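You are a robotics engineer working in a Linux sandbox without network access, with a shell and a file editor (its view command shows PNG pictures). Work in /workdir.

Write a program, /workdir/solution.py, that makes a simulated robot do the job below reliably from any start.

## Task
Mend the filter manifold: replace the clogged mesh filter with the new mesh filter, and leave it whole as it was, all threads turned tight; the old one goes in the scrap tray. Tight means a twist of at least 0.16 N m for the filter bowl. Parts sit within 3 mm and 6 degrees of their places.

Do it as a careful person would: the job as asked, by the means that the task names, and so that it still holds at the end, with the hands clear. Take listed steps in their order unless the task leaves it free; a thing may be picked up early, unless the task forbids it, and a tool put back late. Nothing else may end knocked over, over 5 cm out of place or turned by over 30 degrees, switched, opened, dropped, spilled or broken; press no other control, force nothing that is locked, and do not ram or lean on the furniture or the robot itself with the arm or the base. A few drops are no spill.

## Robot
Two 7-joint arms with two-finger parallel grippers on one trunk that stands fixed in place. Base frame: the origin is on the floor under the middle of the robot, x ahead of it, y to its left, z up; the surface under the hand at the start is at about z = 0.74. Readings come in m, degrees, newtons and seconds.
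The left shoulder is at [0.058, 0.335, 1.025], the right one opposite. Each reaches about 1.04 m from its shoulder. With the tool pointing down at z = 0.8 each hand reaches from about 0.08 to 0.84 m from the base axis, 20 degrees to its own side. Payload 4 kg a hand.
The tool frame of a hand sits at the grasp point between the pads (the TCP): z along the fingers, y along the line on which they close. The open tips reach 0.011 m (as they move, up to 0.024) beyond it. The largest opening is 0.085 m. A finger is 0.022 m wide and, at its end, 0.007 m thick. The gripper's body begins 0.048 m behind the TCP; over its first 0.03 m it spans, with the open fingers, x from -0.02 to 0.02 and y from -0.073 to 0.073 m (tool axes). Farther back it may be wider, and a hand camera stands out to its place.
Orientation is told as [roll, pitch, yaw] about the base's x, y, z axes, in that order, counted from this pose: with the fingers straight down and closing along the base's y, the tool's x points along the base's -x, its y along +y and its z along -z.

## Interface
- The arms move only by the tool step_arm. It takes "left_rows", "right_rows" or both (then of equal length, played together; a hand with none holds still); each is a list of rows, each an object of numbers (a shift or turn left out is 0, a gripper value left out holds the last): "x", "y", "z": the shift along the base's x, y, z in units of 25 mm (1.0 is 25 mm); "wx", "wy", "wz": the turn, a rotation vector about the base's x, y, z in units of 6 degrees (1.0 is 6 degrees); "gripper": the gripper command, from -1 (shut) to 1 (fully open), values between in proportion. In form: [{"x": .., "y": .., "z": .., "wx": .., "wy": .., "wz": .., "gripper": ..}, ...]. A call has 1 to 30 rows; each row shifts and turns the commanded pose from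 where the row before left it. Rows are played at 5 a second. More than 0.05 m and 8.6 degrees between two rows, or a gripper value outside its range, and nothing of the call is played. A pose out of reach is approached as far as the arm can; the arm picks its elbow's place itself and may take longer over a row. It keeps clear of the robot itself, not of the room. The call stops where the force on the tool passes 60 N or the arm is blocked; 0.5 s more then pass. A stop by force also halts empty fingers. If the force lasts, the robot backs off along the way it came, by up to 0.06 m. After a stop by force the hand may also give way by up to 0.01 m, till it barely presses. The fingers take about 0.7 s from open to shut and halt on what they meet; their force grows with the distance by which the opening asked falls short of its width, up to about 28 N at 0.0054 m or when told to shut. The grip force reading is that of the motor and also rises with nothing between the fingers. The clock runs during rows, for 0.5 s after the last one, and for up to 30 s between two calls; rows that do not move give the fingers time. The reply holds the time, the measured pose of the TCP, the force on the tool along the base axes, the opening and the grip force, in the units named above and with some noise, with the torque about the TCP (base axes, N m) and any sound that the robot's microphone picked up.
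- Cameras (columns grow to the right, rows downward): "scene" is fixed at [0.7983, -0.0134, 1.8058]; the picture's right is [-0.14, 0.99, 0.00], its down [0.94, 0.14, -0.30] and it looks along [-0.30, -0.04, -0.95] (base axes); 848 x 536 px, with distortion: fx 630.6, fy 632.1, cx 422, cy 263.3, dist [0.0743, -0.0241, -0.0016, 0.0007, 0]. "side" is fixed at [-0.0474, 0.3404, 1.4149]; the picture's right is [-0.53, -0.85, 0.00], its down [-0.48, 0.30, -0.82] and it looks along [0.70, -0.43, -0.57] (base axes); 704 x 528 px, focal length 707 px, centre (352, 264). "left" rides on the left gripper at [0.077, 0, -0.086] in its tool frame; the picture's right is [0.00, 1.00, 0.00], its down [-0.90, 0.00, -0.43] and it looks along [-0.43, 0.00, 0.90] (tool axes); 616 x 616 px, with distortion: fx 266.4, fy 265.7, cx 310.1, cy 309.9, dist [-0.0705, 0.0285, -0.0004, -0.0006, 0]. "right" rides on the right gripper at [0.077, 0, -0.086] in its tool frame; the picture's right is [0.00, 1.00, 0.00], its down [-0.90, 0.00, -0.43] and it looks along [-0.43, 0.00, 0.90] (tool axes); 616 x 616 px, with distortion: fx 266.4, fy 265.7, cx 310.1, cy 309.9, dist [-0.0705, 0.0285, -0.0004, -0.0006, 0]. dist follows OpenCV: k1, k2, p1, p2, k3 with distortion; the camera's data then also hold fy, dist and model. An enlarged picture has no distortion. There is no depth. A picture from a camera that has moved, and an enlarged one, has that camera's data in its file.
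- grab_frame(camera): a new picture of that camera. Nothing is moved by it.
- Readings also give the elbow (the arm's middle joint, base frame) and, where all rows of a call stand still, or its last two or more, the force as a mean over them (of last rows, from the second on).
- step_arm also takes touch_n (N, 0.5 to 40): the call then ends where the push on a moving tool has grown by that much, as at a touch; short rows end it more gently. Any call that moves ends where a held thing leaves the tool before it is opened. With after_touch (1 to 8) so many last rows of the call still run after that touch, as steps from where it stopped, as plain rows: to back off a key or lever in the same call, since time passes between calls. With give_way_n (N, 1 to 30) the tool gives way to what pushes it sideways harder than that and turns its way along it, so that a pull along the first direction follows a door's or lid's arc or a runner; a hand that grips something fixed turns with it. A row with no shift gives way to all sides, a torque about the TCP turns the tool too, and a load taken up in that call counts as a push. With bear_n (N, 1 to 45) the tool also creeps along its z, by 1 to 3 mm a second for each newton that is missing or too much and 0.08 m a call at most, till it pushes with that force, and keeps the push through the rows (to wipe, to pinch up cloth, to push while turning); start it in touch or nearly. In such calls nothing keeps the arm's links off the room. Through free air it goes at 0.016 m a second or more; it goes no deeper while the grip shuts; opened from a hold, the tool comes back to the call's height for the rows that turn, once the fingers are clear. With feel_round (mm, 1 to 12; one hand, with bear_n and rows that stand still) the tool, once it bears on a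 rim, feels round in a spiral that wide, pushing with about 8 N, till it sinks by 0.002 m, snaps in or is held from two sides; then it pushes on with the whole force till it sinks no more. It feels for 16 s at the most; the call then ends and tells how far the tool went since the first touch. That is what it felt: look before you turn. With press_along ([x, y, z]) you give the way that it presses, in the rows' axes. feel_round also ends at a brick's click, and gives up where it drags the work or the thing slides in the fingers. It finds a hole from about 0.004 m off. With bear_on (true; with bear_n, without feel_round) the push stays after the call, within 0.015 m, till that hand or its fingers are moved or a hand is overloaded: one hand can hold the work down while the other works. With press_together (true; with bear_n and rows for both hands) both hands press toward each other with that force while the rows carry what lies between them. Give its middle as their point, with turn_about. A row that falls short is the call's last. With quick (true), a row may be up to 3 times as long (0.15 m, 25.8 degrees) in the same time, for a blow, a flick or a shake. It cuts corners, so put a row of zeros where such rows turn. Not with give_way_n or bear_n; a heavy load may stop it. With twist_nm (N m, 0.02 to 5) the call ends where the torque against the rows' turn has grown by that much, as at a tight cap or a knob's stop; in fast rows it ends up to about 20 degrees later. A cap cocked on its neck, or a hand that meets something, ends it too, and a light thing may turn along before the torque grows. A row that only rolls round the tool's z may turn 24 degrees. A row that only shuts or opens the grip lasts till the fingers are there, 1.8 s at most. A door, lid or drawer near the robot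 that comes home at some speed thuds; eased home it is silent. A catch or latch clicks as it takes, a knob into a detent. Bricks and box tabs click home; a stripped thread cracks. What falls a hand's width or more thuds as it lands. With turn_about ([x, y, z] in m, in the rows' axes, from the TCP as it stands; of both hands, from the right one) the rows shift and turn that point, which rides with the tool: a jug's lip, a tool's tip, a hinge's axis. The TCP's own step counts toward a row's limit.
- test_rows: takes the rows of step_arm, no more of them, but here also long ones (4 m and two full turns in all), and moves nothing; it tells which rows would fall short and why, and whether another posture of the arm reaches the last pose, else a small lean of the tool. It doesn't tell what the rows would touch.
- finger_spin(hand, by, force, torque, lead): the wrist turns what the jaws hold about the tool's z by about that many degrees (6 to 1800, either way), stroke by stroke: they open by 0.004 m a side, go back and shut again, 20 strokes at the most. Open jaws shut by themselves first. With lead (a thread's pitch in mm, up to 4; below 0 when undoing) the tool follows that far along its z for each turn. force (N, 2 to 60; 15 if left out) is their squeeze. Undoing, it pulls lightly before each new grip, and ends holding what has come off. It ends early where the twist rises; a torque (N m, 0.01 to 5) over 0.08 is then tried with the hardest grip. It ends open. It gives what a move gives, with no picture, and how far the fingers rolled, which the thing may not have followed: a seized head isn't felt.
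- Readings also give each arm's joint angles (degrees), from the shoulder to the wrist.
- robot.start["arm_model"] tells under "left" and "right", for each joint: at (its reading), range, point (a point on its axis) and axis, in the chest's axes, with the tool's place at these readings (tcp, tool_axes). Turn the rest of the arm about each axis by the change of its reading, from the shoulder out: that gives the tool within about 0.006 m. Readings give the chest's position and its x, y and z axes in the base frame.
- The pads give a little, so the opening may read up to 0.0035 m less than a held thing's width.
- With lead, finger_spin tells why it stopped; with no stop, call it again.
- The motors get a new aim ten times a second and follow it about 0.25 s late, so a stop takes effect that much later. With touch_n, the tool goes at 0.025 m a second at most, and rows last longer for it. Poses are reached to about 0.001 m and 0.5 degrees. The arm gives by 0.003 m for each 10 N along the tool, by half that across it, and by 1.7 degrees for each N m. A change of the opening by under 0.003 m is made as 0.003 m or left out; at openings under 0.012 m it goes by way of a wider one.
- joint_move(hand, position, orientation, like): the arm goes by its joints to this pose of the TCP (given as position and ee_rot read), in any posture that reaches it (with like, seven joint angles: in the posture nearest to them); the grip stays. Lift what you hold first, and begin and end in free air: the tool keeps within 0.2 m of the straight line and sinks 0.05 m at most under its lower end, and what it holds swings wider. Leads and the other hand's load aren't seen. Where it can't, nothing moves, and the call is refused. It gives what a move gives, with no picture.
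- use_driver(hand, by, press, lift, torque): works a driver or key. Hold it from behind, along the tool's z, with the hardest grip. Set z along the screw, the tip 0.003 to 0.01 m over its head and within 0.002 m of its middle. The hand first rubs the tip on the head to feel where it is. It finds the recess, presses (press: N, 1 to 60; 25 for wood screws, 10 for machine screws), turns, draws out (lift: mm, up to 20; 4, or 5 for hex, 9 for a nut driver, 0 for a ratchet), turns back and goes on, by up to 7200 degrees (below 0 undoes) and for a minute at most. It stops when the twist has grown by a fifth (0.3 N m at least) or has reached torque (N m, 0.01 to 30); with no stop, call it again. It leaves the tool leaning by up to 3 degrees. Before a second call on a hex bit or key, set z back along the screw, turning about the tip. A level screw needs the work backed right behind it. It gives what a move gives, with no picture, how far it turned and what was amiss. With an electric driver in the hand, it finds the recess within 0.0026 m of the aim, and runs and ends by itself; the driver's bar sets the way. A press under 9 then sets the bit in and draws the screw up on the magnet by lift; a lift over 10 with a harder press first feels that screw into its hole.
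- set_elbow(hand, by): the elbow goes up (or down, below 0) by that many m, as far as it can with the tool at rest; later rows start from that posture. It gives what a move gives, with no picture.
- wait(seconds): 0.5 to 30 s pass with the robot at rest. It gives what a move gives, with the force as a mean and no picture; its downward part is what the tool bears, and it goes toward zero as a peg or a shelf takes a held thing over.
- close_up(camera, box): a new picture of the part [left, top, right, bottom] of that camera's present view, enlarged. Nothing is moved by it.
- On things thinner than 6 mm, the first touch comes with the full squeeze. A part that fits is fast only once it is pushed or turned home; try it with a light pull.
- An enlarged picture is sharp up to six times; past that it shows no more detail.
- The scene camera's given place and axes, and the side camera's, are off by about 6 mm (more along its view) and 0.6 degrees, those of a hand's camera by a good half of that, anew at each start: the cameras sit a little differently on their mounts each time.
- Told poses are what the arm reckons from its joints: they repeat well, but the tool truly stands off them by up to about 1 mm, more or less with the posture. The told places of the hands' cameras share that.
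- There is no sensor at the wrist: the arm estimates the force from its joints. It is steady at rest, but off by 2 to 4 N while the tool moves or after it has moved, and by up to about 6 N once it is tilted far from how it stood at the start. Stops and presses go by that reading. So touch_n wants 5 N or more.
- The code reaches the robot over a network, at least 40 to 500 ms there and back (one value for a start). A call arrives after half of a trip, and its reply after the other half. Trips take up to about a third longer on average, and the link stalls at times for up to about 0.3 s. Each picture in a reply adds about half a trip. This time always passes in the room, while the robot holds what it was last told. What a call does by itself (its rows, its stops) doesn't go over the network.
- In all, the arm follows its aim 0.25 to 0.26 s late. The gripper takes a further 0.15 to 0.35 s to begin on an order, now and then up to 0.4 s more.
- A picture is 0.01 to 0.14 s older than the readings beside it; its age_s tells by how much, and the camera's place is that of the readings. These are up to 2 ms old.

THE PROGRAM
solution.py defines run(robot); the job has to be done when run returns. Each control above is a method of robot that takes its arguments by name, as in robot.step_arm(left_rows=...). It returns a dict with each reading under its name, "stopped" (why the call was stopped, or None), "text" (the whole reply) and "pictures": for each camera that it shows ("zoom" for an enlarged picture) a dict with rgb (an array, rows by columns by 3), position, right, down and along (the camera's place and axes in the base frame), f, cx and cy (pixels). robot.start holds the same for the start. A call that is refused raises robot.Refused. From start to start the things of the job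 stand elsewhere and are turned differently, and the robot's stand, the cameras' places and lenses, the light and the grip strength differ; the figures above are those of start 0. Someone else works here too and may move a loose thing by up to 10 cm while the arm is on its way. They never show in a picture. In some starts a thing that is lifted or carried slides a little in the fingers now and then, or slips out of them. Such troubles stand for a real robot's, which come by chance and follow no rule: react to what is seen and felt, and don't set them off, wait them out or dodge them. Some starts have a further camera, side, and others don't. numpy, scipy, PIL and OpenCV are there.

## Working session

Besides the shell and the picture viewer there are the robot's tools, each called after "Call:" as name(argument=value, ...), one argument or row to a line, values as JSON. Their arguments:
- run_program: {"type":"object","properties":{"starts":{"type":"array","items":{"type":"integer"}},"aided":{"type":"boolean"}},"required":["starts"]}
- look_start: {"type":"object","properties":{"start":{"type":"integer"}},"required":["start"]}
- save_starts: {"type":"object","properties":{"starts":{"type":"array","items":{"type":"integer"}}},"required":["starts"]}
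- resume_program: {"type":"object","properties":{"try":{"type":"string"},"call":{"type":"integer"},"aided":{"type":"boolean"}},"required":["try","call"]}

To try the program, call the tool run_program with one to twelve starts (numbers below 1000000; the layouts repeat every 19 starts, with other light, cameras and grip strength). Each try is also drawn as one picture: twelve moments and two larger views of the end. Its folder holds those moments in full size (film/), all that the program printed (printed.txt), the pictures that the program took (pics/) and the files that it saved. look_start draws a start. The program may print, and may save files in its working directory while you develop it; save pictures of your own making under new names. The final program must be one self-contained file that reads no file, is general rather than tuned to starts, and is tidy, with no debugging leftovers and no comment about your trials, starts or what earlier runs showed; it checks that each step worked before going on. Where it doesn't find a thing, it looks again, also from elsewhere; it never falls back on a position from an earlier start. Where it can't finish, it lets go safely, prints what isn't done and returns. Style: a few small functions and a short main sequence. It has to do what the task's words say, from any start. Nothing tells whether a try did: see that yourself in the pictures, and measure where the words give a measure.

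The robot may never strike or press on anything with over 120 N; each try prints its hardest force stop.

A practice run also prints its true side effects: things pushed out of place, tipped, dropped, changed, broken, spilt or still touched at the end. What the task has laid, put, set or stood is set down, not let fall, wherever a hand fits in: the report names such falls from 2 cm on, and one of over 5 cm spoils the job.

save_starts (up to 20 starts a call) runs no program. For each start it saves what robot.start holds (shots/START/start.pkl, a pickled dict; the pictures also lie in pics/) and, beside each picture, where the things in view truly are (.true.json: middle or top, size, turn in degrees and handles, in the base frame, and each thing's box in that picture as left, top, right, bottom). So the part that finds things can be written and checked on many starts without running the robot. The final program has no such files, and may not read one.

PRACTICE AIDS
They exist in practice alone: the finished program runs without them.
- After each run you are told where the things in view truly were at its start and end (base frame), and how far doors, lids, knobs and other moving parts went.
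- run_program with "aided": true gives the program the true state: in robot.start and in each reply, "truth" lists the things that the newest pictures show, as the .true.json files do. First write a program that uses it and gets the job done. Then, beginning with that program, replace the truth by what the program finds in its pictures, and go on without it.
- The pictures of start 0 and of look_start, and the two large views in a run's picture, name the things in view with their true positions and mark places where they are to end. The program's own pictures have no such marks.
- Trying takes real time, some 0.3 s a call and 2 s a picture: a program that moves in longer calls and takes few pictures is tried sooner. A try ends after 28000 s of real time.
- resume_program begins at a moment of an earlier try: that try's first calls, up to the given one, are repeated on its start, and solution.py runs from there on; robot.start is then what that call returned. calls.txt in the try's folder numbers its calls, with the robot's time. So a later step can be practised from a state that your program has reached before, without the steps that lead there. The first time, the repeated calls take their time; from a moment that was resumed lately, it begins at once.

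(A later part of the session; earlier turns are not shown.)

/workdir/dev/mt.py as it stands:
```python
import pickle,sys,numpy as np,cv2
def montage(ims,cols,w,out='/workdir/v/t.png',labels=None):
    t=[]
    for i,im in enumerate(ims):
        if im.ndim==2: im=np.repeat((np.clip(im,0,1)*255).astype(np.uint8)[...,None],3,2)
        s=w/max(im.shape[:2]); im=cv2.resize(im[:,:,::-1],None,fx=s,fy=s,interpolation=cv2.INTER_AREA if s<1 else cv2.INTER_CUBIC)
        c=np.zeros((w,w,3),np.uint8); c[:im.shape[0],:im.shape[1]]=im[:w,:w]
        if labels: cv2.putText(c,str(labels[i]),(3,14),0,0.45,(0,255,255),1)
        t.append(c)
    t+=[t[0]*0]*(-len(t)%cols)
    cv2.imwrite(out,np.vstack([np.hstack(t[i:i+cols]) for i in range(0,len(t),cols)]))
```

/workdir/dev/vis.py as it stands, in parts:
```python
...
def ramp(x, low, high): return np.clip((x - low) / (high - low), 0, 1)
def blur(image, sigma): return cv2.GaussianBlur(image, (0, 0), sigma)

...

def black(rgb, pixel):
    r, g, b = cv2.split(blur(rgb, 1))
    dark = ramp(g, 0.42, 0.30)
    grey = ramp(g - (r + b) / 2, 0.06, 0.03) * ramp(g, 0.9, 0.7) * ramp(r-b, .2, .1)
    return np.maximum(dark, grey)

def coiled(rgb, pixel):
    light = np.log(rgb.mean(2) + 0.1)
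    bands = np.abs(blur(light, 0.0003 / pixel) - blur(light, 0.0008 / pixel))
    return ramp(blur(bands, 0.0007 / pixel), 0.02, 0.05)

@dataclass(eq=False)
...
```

View /workdir/v/t.png

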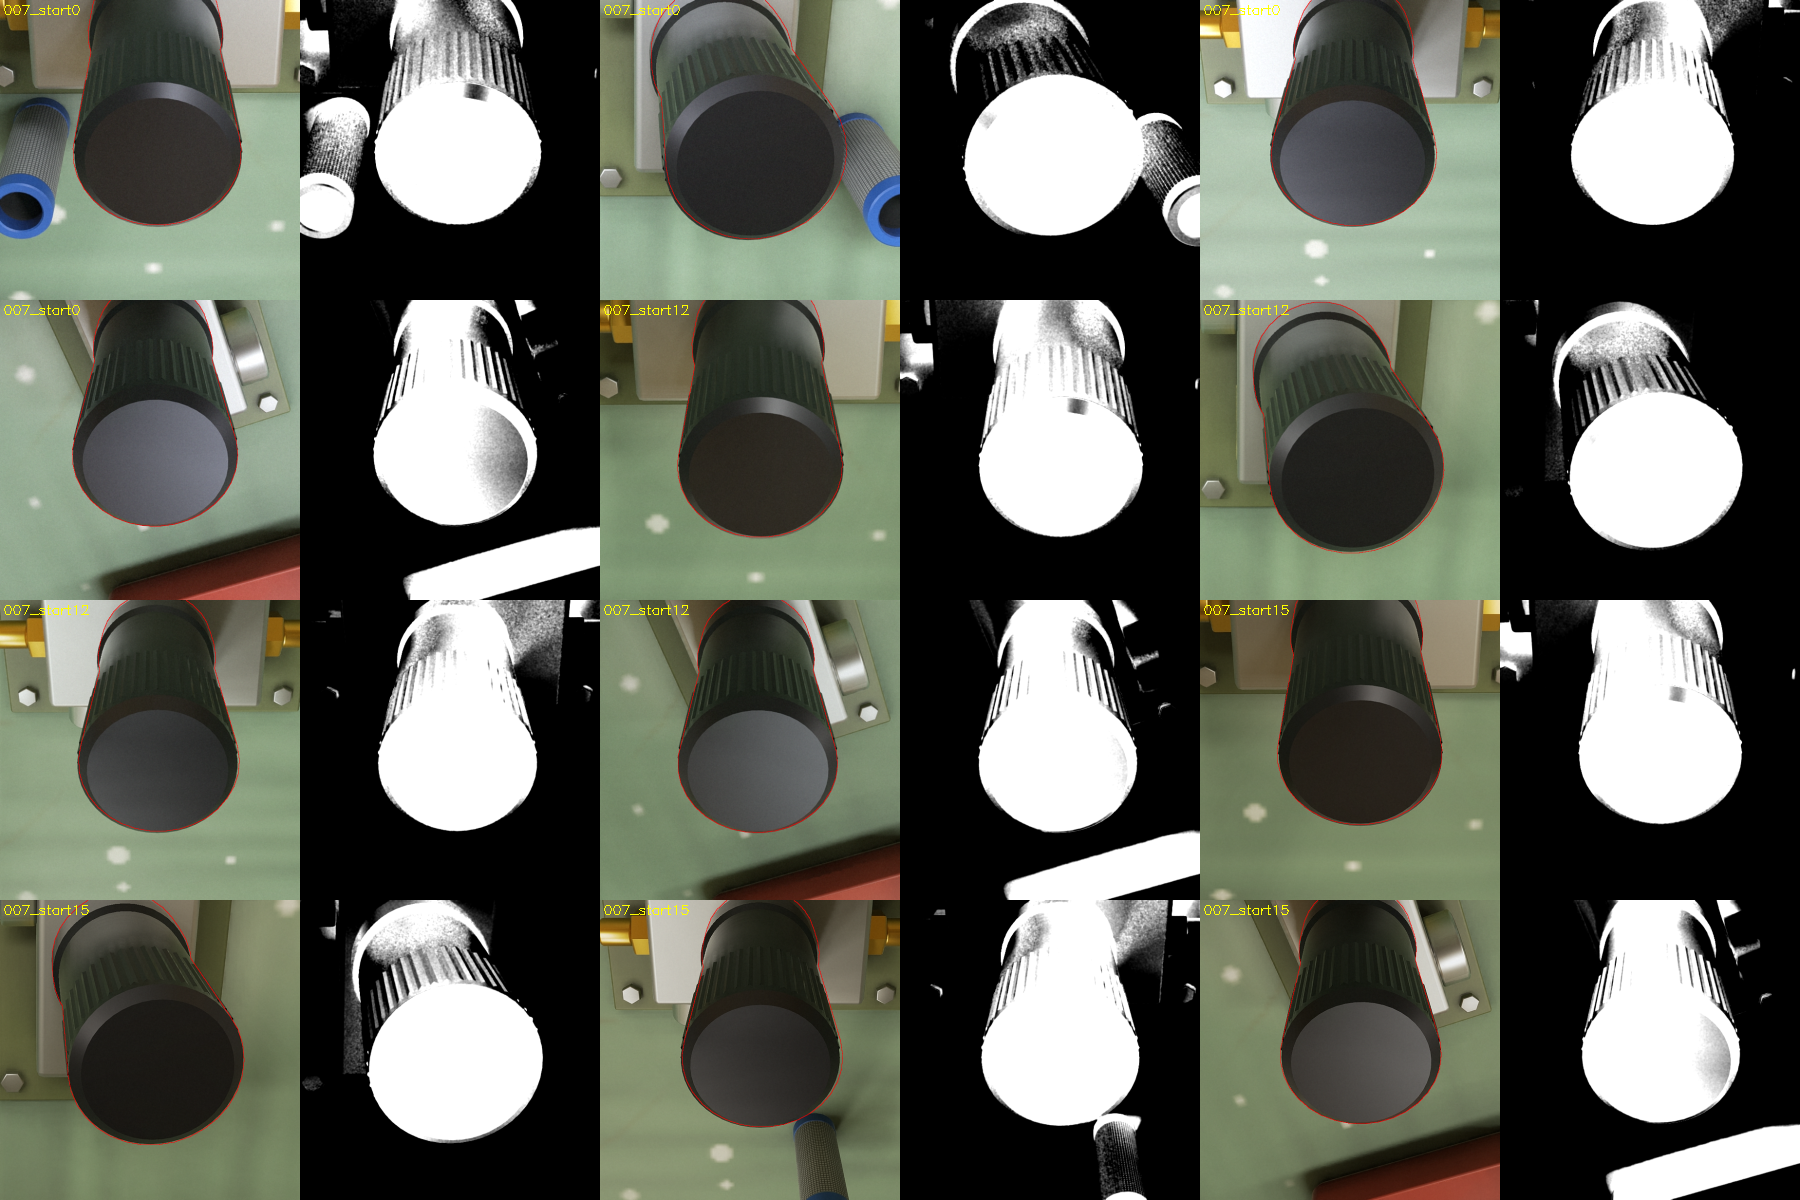

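```bash
cd /workdir && python3 - <<'E'
import re
s=open('dev/vis.py').read()
a=s.index('def black'); b=s.index('def coiled')
s=s[:a]+'''def black(rgb, pixel):
    rgb = blur(rgb, 1)
    r, g, b = cv2.split(rgb)
    light = rgb.max(2)
    around = cv2.dilate(light, np.ones((3, 3)), iterations=max(2, round(0.002 / pixel)))
    dark = ramp(light, 0.48, 0.36)
    edge = ramp(light / (around + 0.01), 0.8, 0.6) * ramp(light, 0.7, 0.6)
    grey = ramp(g - (r + b) / 2, 0.07, 0.04) * ramp(light, 0.95, 0.8)
    return np.maximum.reduce([dark, edge, grey]) * ramp(np.abs(r - b), 0.22, 0.16)

'''+s[b:]
open('dev/vis.py','w').write(s)
E
python3 dev/ev1.py bowl "cal" | awk '{print $1,$5,$6,$7,$8,$(NF-2)}' | paste - - - - | head -18;  python3 dev/ev1.py bowl "over filter bowl,gripped filter bowl" hand
```

```text
007_start0 [ 0.8 0.7 -0. 0.94	007_start0 [-0.9 0.7 0. ] 0.81	007_start0 [-0.1 0.5 -0. ] 0.93	007_start0 [ 0. 0.5 -0. 0.93
007_start12 [ 0.5 0.3 -0. 0.96	007_start12 [-0.4 0.4 0. ] 0.87	007_start12 [ 0.3 0.8 -0.1] 0.93	007_start12 [ 0.1 0.2 -0. 0.94
007_start15 [ 1.1 0.1 -0. 0.97	007_start15 [-0.3 -0.4 -0. ] 0.88	007_start15 [ 0.1 1.4 -0. 0.92	007_start15 [1.1 0.8 0. ] 0.95
007_start2 [ 0.6 -0.2 -0. 0.96	007_start2 [-0.5 -0.1 -0. ] 0.87	007_start2 [ 0.1 1.1 -0. 0.94	007_start2 [ 0.5 0.6 -0. 0.95
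007_start3 [-0. 0. -0.1] tilt 0.93	007_start3 [ 0.1 -0.4 -0.1] 0.88	007_start3 [-0.1 1. -0.1] tilt 0.94	007_start3 [-0.4 0.6 -0. ] 0.92
007_start5 [ 0.4 -0.1 -0. 0.96	007_start5 [ 0.1 -0.2 -0. 0.90	007_start5 [ 0.7 0.7 -0. 0.94	007_start5 [0.5 0.6 0. ] 0.91
007_start6 [ 1.7 1.6 -0. 0.97	007_start6 [ 0.7 -0.8 -0. 0.89	007_start6 [-0.6 -0.3 -0. ] 0.94	007_start6 [-0.2 1.7 -0. ] 0.94
007_start8 [ 1.5 0.3 -0. 0.97	007_start8 [ 0.2 -0.9 -0. 0.88	007_start8 [-0.7 0.5 -0. ] 0.95	007_start8 [0.9 1. 0. ] 0.90
008_start1 [ 1.2 1.1 -0. 0.93	008_start1 [ 0.6 -0.5 0. 0.88	008_start1 [-0.4 0.1 -0. ] 0.95	008_start1 [ 0.3 1.1 -0. 0.91
008_start10 [-0.9 0.2 -0. ] 0.94	008_start10 [ 0. 0.4 -0. 0.92	008_start10 [ 0.1 0.2 -0.1] 0.92	008_start10 [-0.2 0.1 -0. ] 0.92
008_start13 [-0.2 0.8 -0. ] 0.96	008_start13 [ 0.7 -0. -0. 0.88	008_start13 [-0.3 0. -0. ] 0.95	008_start13 [-0.8 0.8 0. ] 0.86
008_start14 [ 0.3 0.8 -0. 0.96	008_start14 [-0.3 -0.8 -0.1] tilt 0.83	008_start14 [ 0. 0.5 -0. 0.94	008_start14 [0.1 0.6 0. ] 0.90
008_start16 [ 0.4 0.2 -0. 0.96	008_start16 [-0.3 0.4 0. ] 0.88	008_start16 [-0. 0.9 -0. ] 0.93	008_start16 [ 0.2 0.3 -0. 0.92
008_start17 [ 1.2 -0.1 -0.1] 0.93	008_start17 [-0.1 -0.6 0. ] 0.88	008_start17 [0.1 1. 0. ] 0.93	008_start17 [0.8 0.6 0. ] 0.94
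008_start18 [ 0.2 0. -0. 0.96	008_start18 [-1.1 0.1 0. ] 0.87	008_start18 [-0.6 1.6 -0. ] 0.92	008_start18 [ 0.4 0.1 -0. 0.91
008_start19 [-0.7 1.1 -0. ] 0.94	008_start19 [ 1.2 0.5 -0.1] 0.87	008_start19 [ 0.3 -0.6 -0. 0.95	008_start19 [-1.4 0.3 -0. ] 0.95
008_start7 [ 0.2 1.1 -0. 0.95	008_start7 [ 0.6 0.5 -0. 0.88	008_start7 [-0. -0.3 -0. ] 0.94	008_start7 [-1. 0.4 -0. ] 0.93
008_start9 [ 0. 0.2 -0. 0.94	008_start9 [ 0.4 -0. -0.1] 0.87	008_start9 [ 0.5 0.2 -0.1] 0.94	008_start9 [-0.4 0.2 -0. ] 0.93
007_start0 over filter bo err tool [ 0.1 -0.  -0.3] tilt 0.6/0 sc 0.87 t 0.11
007_start0 gripped filter err tool [ 0.2 -0.7 -3.6] tilt 1.1/0 sc 0.98 t 0.19
007_start15 over filter bo err tool [ 1.5 -0.1 -1.3] tilt 0.9/0 sc 0.93 t 0.08
007_start15 gripped filter err tool [ 0.6  0.2 -2. ] tilt 0.2/0 sc 0.97 t 0.13
007_start2 over filter bo err tool [ 0.9  0.3 -0.2] tilt 0.1/0 sc 0.93 t 0.08
007_start2 gripped filter err tool [ 0.9 -0.7 -6.6] tilt 3.7/0 sc 0.97 t 0.24
007_start3 over filter bo err tool [ 1.3  0.1 -1.5] tilt 0.6/0 sc 0.93 t 0.08
007_start3 gripped filter err tool [ 0.8 -0.8 -5.1] tilt 1.8/0 sc 0.98 t 0.12
007_start5 over filter bo err tool [ 0.1 -0.9 -0.1] tilt 0.7/0 sc 0.92 t 0.08
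007_start5 gripped filter err tool [ 0.7 -1.  -4.4] tilt 0.5/0 sc 0.97 t 0.23
007_start6 over filter bo err tool [ 1.5  1.6 -0.5] tilt 0.6/0 sc 0.88 t 0.10
007_start6 gripped filter err tool [ 0.6 -0.3 -3. ] tilt 1.6/0 sc 0.97 t 0.17
007_start8 over filter bo err tool [ 1.   0.7 -1.3] tilt 0.3/0 sc 0.94 t 0.11
007_start8 gripped filter err tool [ 0.6 -0.3 -3.2] tilt 1.3/0 sc 0.97 t 0.23
```

View /workdir/v/t.png

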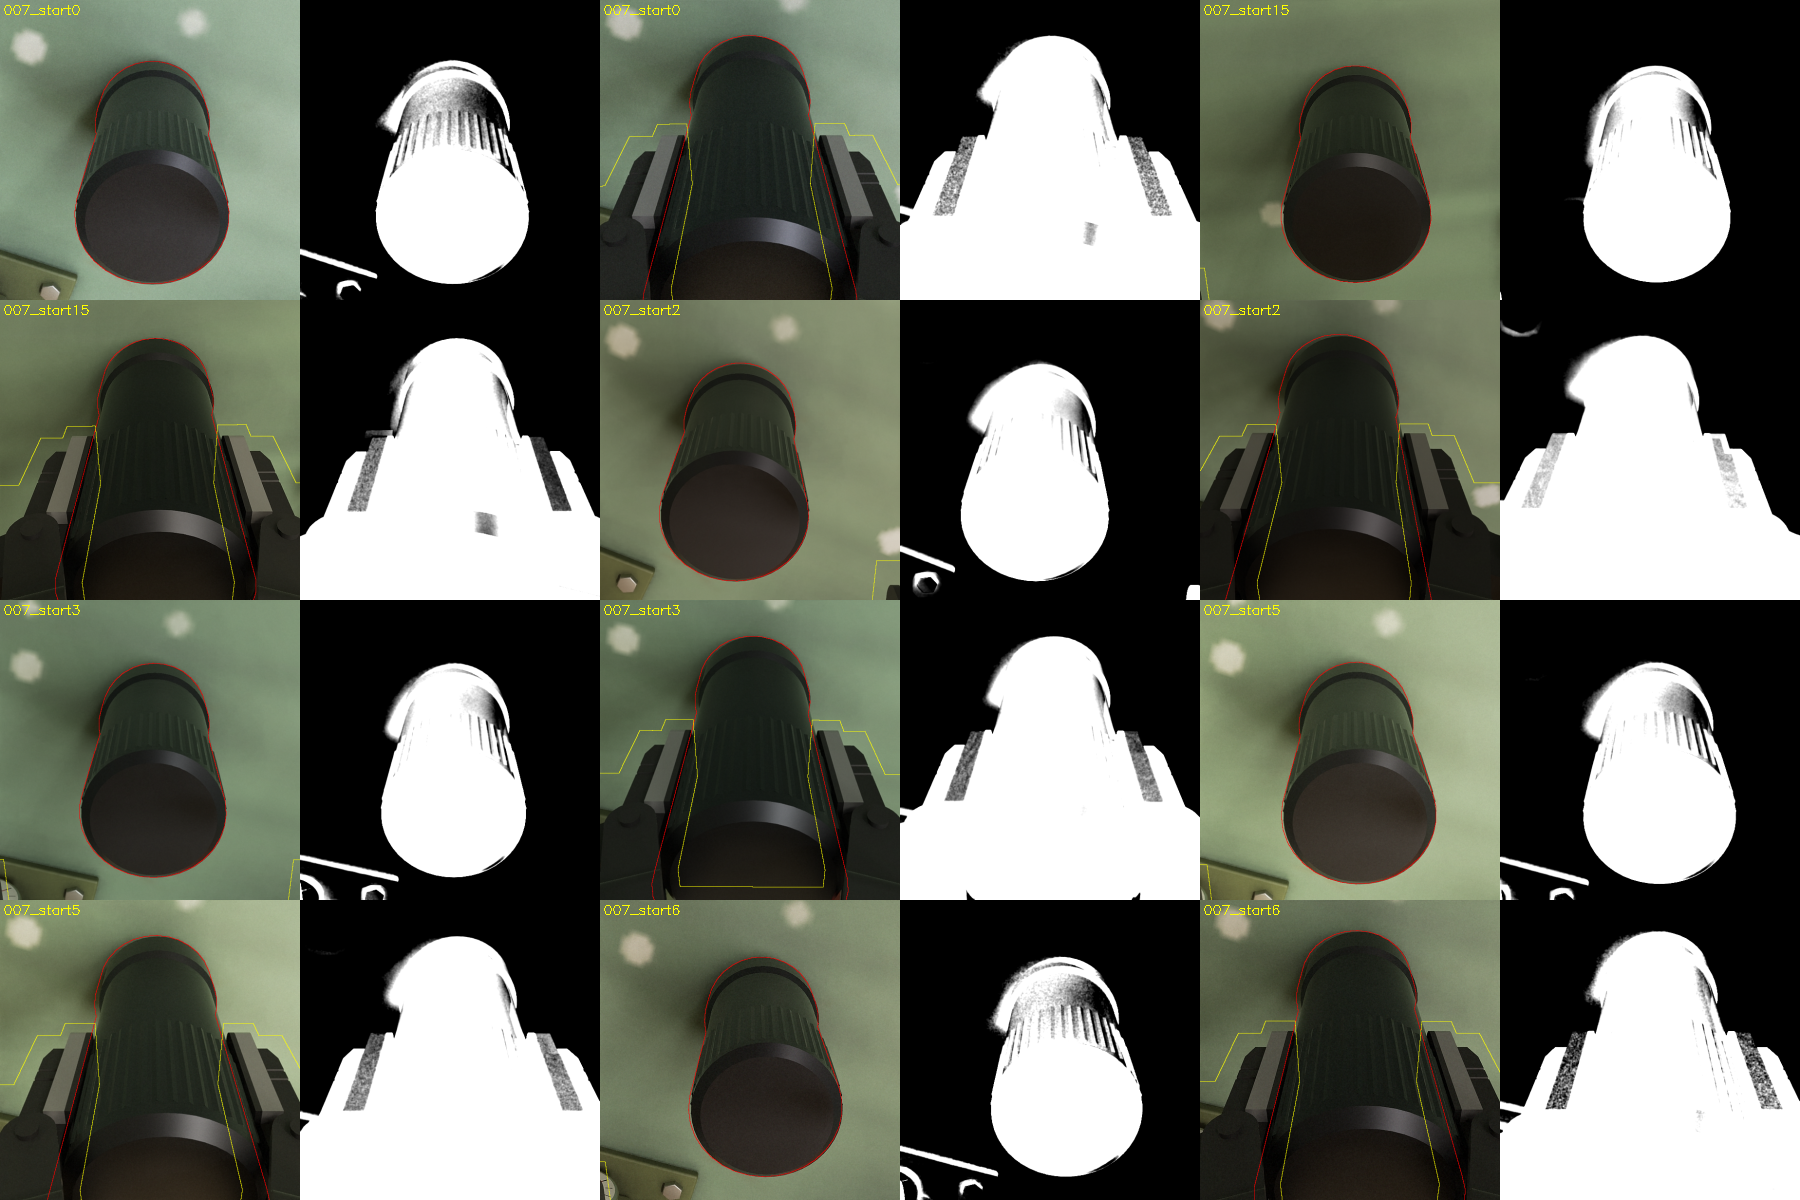

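```bash
cd /workdir && python3 dev/ev1.py new "over new mesh filter" | cut -c1-90 | head -12; python3 dev/ev1.py old "old lifted,gripped clogged mesh filter" hand; python3 dev/ev1.py new "new over stem,new set" hand; cp v/t.png v/t2.png; python3 dev/ev1.py spring "over filter spring,spring set,spring back" | grep 007 | head -24;  python3 dev/ev1.py spring "spring carried,spring over stem,spring back" hand
```

```text
007_start0 over new mesh  err tool [0.2 0.7 0. ] tilt 0.0/0 sc 0.75 t 0.05
007_start12 over new mesh  err tool [-0.1  0.1  0. ] tilt 0.0/0 sc 0.77 t 0.06
007_start15 over new mesh  err tool [0.5 0.4 0. ] tilt 0.0/0 sc 0.76 t 0.04
007_start2 over new mesh  err tool [0.9 0.6 0. ] tilt 0.0/0 sc 0.76 t 0.05
007_start3 over new mesh  err tool [-0.5  0.6  0.2] tilt 0.0/0 sc 0.78 t 0.05
007_start5 over new mesh  err tool [-0.2  0.3  0. ] tilt 0.0/0 sc 0.74 t 0.05
007_start6 over new mesh  err tool [ 1.2  1.2 -0.2] tilt 0.0/0 sc 0.77 t 0.05
007_start8 over new mesh  err tool [0.8 1.2 0. ] tilt 0.0/0 sc 0.76 t 0.05
008_start10 over new mesh  err tool [-0.6  0.4  0. ] tilt 0.0/0 sc 0.75 t 0.05
008_start13 over new mesh  err tool [-0.   1.1  0. ] tilt 0.0/0 sc 0.76 t 0.05
008_start16 over new mesh  err tool [ 0.2 -0.3  0. ] tilt 0.0/0 sc 0.76 t 0.10
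008_start17 over new mesh  err tool [0.8 0.3 0. ] tilt 0.0/0 sc 0.75 t 0.04
007_start0 gripped clogge err tool [-2.8  1.1  4.4] tilt 1.1/0 sc 0.61 t 0.13
007_start0 old lifted err tool [-0.8  0.3  1. ] tilt 0.3/0 sc 0.92 t 0.07
007_start12 gripped clogge err tool [-3.3  0.4  4.3] tilt 0.2/0 sc 0.56 t 0.10
007_start12 old lifted err tool [-0.2 -0.2  0.8] tilt 1.1/0 sc 0.34 t 0.07
007_start15 gripped clogge err tool [-1.5  1.   6.3] tilt 3.2/0 sc 0.59 t 0.13
007_start15 old lifted err tool [-3.8  0.1  8.7] tilt 2.0/0 sc 0.73 t 0.09
007_start2 gripped clogge err tool [-0.9 -0.1  6.1] tilt 4.3/0 sc 0.56 t 0.14
007_start2 old lifted err tool [-3.5  0.7  7.9] tilt 2.1/0 sc 0.70 t 0.08
007_start3 gripped clogge err tool [-3.5  0.5  3.7] tilt 1.1/0 sc 0.56 t 0.14
007_start3 old lifted err tool [-0.3  0.3 -0.5] tilt 0.2/0 sc 0.61 t 0.06
007_start5 gripped clogge err tool [-2.4  0.2  4.2] tilt 0.2/0 sc 0.55 t 0.12
007_start5 old lifted err tool [-0.2  0.2 -0.1] tilt 0.4/0 sc 0.82 t 0.05
007_start6 gripped clogge err tool [-2.9  1.2  5. ] tilt 0.3/0 sc 0.58 t 0.12
007_start6 old lifted err tool [0.6 0.6 0.6] tilt 0.4/0 sc 0.94 t 0.10
007_start8 gripped clogge err tool [-2.7  1.2  3.7] tilt 0.4/0 sc 0.59 t 0.15
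007_start8 old lifted err tool [-0.9  0.8  2.3] tilt 1.0/0 sc 0.79 t 0.14
008_start10 gripped clogge err tool [-2.1  0.7  4.7] tilt 2.0/0 sc 0.62 t 0.10
008_start13 gripped clogge err tool [-2.3  0.8  6.4] tilt 3.6/0 sc 0.61 t 0.10
008_start14 gripped clogge err tool [-1.8  0.9  5.6] tilt 4.1/0 sc 0.60 t 0.14
008_start16 gripped clogge err tool [-1.2  1.1  5.6] tilt 4.3/0 sc 0.60 t 0.20
008_start17 gripped clogge err tool [-1.5  1.3  6.6] tilt 3.5/0 sc 0.60 t 0.11
008_start18 gripped clogge err tool [-1.2  0.5  5.6] tilt 3.4/0 sc 0.59 t 0.12
008_start19 gripped clogge err tool [-1.8  0.9  5.4] tilt 3.7/0 sc 0.60 t 0.14
008_start7 gripped clogge err tool [-2.1  0.7  4.5] tilt 1.3/0 sc 0.62 t 0.13
008_start9 gripped clogge err tool [-0.9  0.8  7. ] tilt 6.2/0 sc 0.55 t 0.12
007_start0 new over stem err tool [-2.1  0.2  3.8] tilt 1.2/0 sc 0.72 t 0.11
007_start0 new set err tool [-1.9  0.3  0.5] tilt 2.6/0 sc 0.71 t 0.11
007_start12 new over stem err tool [-1.6  0.1  4.2] tilt 0.6/0 sc 0.73 t 0.10
007_start12 new set err tool [-2.   0.6  0.9] tilt 2.8/0 sc 0.70 t 0.10
007_start15 new over stem err tool [-2.2  0.6  5. ] tilt 0.7/0 sc 0.71 t 0.11
007_start15 new set err tool [-1.8  0.5  1.4] tilt 3.0/0 sc 0.71 t 0.07
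007_start2 new over stem err tool [-2.   0.2  4.2] tilt 0.7/0 sc 0.69 t 0.11
007_start2 new set err tool [-2.5  0.2  1. ] tilt 3.4/0 sc 0.72 t 0.10
007_start3 new over stem err tool [-1.  -0.1  1.3] tilt 1.0/0 sc 0.75 t 0.16
007_start3 new set err tool [-2.4  0.2  3. ] tilt 3.3/0 sc 0.67 t 0.13
007_start5 new over stem err tool [-2.2 -0.6  4.1] tilt 0.6/0 sc 0.72 t 0.09
007_start5 new set err tool [-1.7 -0.5  0.8] tilt 2.3/0 sc 0.71 t 0.11
007_start6 new over stem err tool [-1.3  1.   3.2] tilt 1.2/0 sc 0.74 t 0.08
007_start6 new set err tool [-2.2  1.2  3.1] tilt 3.4/0 sc 0.67 t 0.13
007_start0 over filter sp err tool [ 7.1 -1.1 -0. ] tilt 0.0/0 sc 0.54 t 0.06
007_start0 spring set err tool [ 0.4 -0.4  0. ] tilt 0.0/0 sc 0.84 t 0.03
007_start0 over filter sp err tool [ 0.5 -0.2  0. ] tilt 0.0/0 sc 0.85 t 0.03
007_start0 spring back err tool [ 2.8 -0.5 -0. ] tilt 0.0/0 sc 0.68 t 0.04
007_start12 over filter sp err tool [10.6 -1.3 -0. ] tilt 0.0/0 sc 0.54 t 0.05
007_start15 over filter sp err tool [14.9 -0.8 -0. ] tilt 0.0/0 sc 0.55 t 0.06
007_start15 spring set err tool [ 1.3 -0.8  0. ] tilt 0.0/0 sc 0.88 t 0.03
007_start15 over filter sp err tool [ 1.2 -0.6 -0. ] tilt 0.0/0 sc 0.87 t 0.03
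007_start15 spring back err tool [ 3.2 -0.  -0. ] tilt 0.0/0 sc 0.71 t 0.05
007_start2 over filter sp err tool [ 9.7 -0.7  0. ] tilt 0.0/0 sc 0.56 t 0.05
007_start2 spring set err tool [ 0.9 -1.3 -0. ] tilt 0.0/0 sc 0.82 t 0.03
007_start2 over filter sp err tool [ 0.9 -1.2 -0. ] tilt 0.0/0 sc 0.83 t 0.03
007_start2 spring back err tool [ 2.9 -0.4 -0. ] tilt 0.0/0 sc 0.70 t 0.04
007_start3 over filter sp err tool [ 9.4 -0.7 -0.1] tilt 0.0/0 sc 0.55 t 0.05
007_start3 spring set err tool [ 0.4 -1.1 -0. ] tilt 0.0/0 sc 0.83 t 0.03
007_start3 over filter sp err tool [ 0.2 -1.1 -0. ] tilt 0.0/0 sc 0.82 t 0.03
007_start3 spring back err tool [ 2.1 -0.  -0. ] tilt 0.0/0 sc 0.68 t 0.08
007_start5 over filter sp err tool [ 5.4 -1.7 -0. ] tilt 0.0/0 sc 0.58 t 0.08
007_start5 spring set err tool [ 0.8 -0.8 -0. ] tilt 0.0/0 sc 0.82 t 0.03
007_start5 over filter sp err tool [ 0.5 -0.9  0. ] tilt 0.0/0 sc 0.83 t 0.03
007_start5 spring back err tool [ 1.9 -1.4 -0. ] tilt 0.0/0 sc 0.70 t 0.04
007_start6 over filter sp err tool [11.5 -0.2 -0. ] tilt 0.0/0 sc 0.53 t 0.05
007_start6 spring set err tool [ 1.9  0.3 -0. ] tilt 0.0/0 sc 0.85 t 0.03
007_start6 over filter sp err tool [2.  0.3 0. ] tilt 0.0/0 sc 0.84 t 0.03
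007_start0 spring carried err tool [-0.   0.6  0.5] tilt 0.3/1 sc 0.94 t 0.04
007_start0 spring over st err tool [ 8.1 -0.1 -5.3] tilt 3.0/0 sc 0.76 t 0.07
007_start0 spring back err tool [ 5.1 -0.4 -4.6] tilt 4.1/0 sc 0.72 t 0.07
007_start15 spring carried err tool [0.2 0.5 0.4] tilt 0.2/1 sc 0.94 t 0.03
007_start15 spring over st err tool [ 8.8  0.1 -5.3] tilt 3.2/0 sc 0.75 t 0.08
007_start15 spring back err tool [ 5.9 -0.  -5.2] tilt 5.4/0 sc 0.74 t 0.08
007_start2 spring carried err tool [ 0.3  0.2 -0.1] tilt 0.6/1 sc 0.95 t 0.04
007_start2 spring over st err tool [ 9.1  0.  -5.3] tilt 4.2/0 sc 0.73 t 0.07
007_start2 spring back err tool [ 5.5 -0.1 -5.5] tilt 4.5/0 sc 0.74 t 0.07
007_start3 spring carried err tool [ 0.   0.1 -0.7] tilt 0.5/0 sc 0.94 t 0.04
007_start3 spring over st err tool [ 6.4 -0.  -7.2] tilt 3.3/0 sc 0.73 t 0.07
007_start3 spring back err tool [ 5.7 -0.1 -6.9] tilt 4.9/0 sc 0.73 t 0.07
007_start5 spring carried err tool [-0.   0.2 -0.4] tilt 0.5/1 sc 0.91 t 0.04
007_start5 spring over st err tool [ 7.5 -0.4 -3.5] tilt 3.3/0 sc 0.78 t 0.08
007_start5 spring back err tool [ 3.6 -1.  -3.7] tilt 2.1/0 sc 0.72 t 0.07
007_start6 spring carried err tool [1.2 0.7 0.1] tilt 1.0/1 sc 0.93 t 0.04
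007_start6 spring over st err tool [ 9.4  0.5 -5.1] tilt 3.8/0 sc 0.72 t 0.08
007_start6 spring back err tool [ 5.9  0.2 -5.6] tilt 4.8/0 sc 0.74 t 0.07
007_start8 spring carried err tool [ 0.8  0.3 -1. ] tilt 1.0/1 sc 0.92 t 0.03
007_start8 spring over st err tool [ 5.   0.5 -4.5] tilt 2.6/1 sc 0.81 t 0.08
007_start8 spring back err tool [ 8.3  0.4 -8. ] tilt 8.9/2 sc 0.62 t 0.07
```

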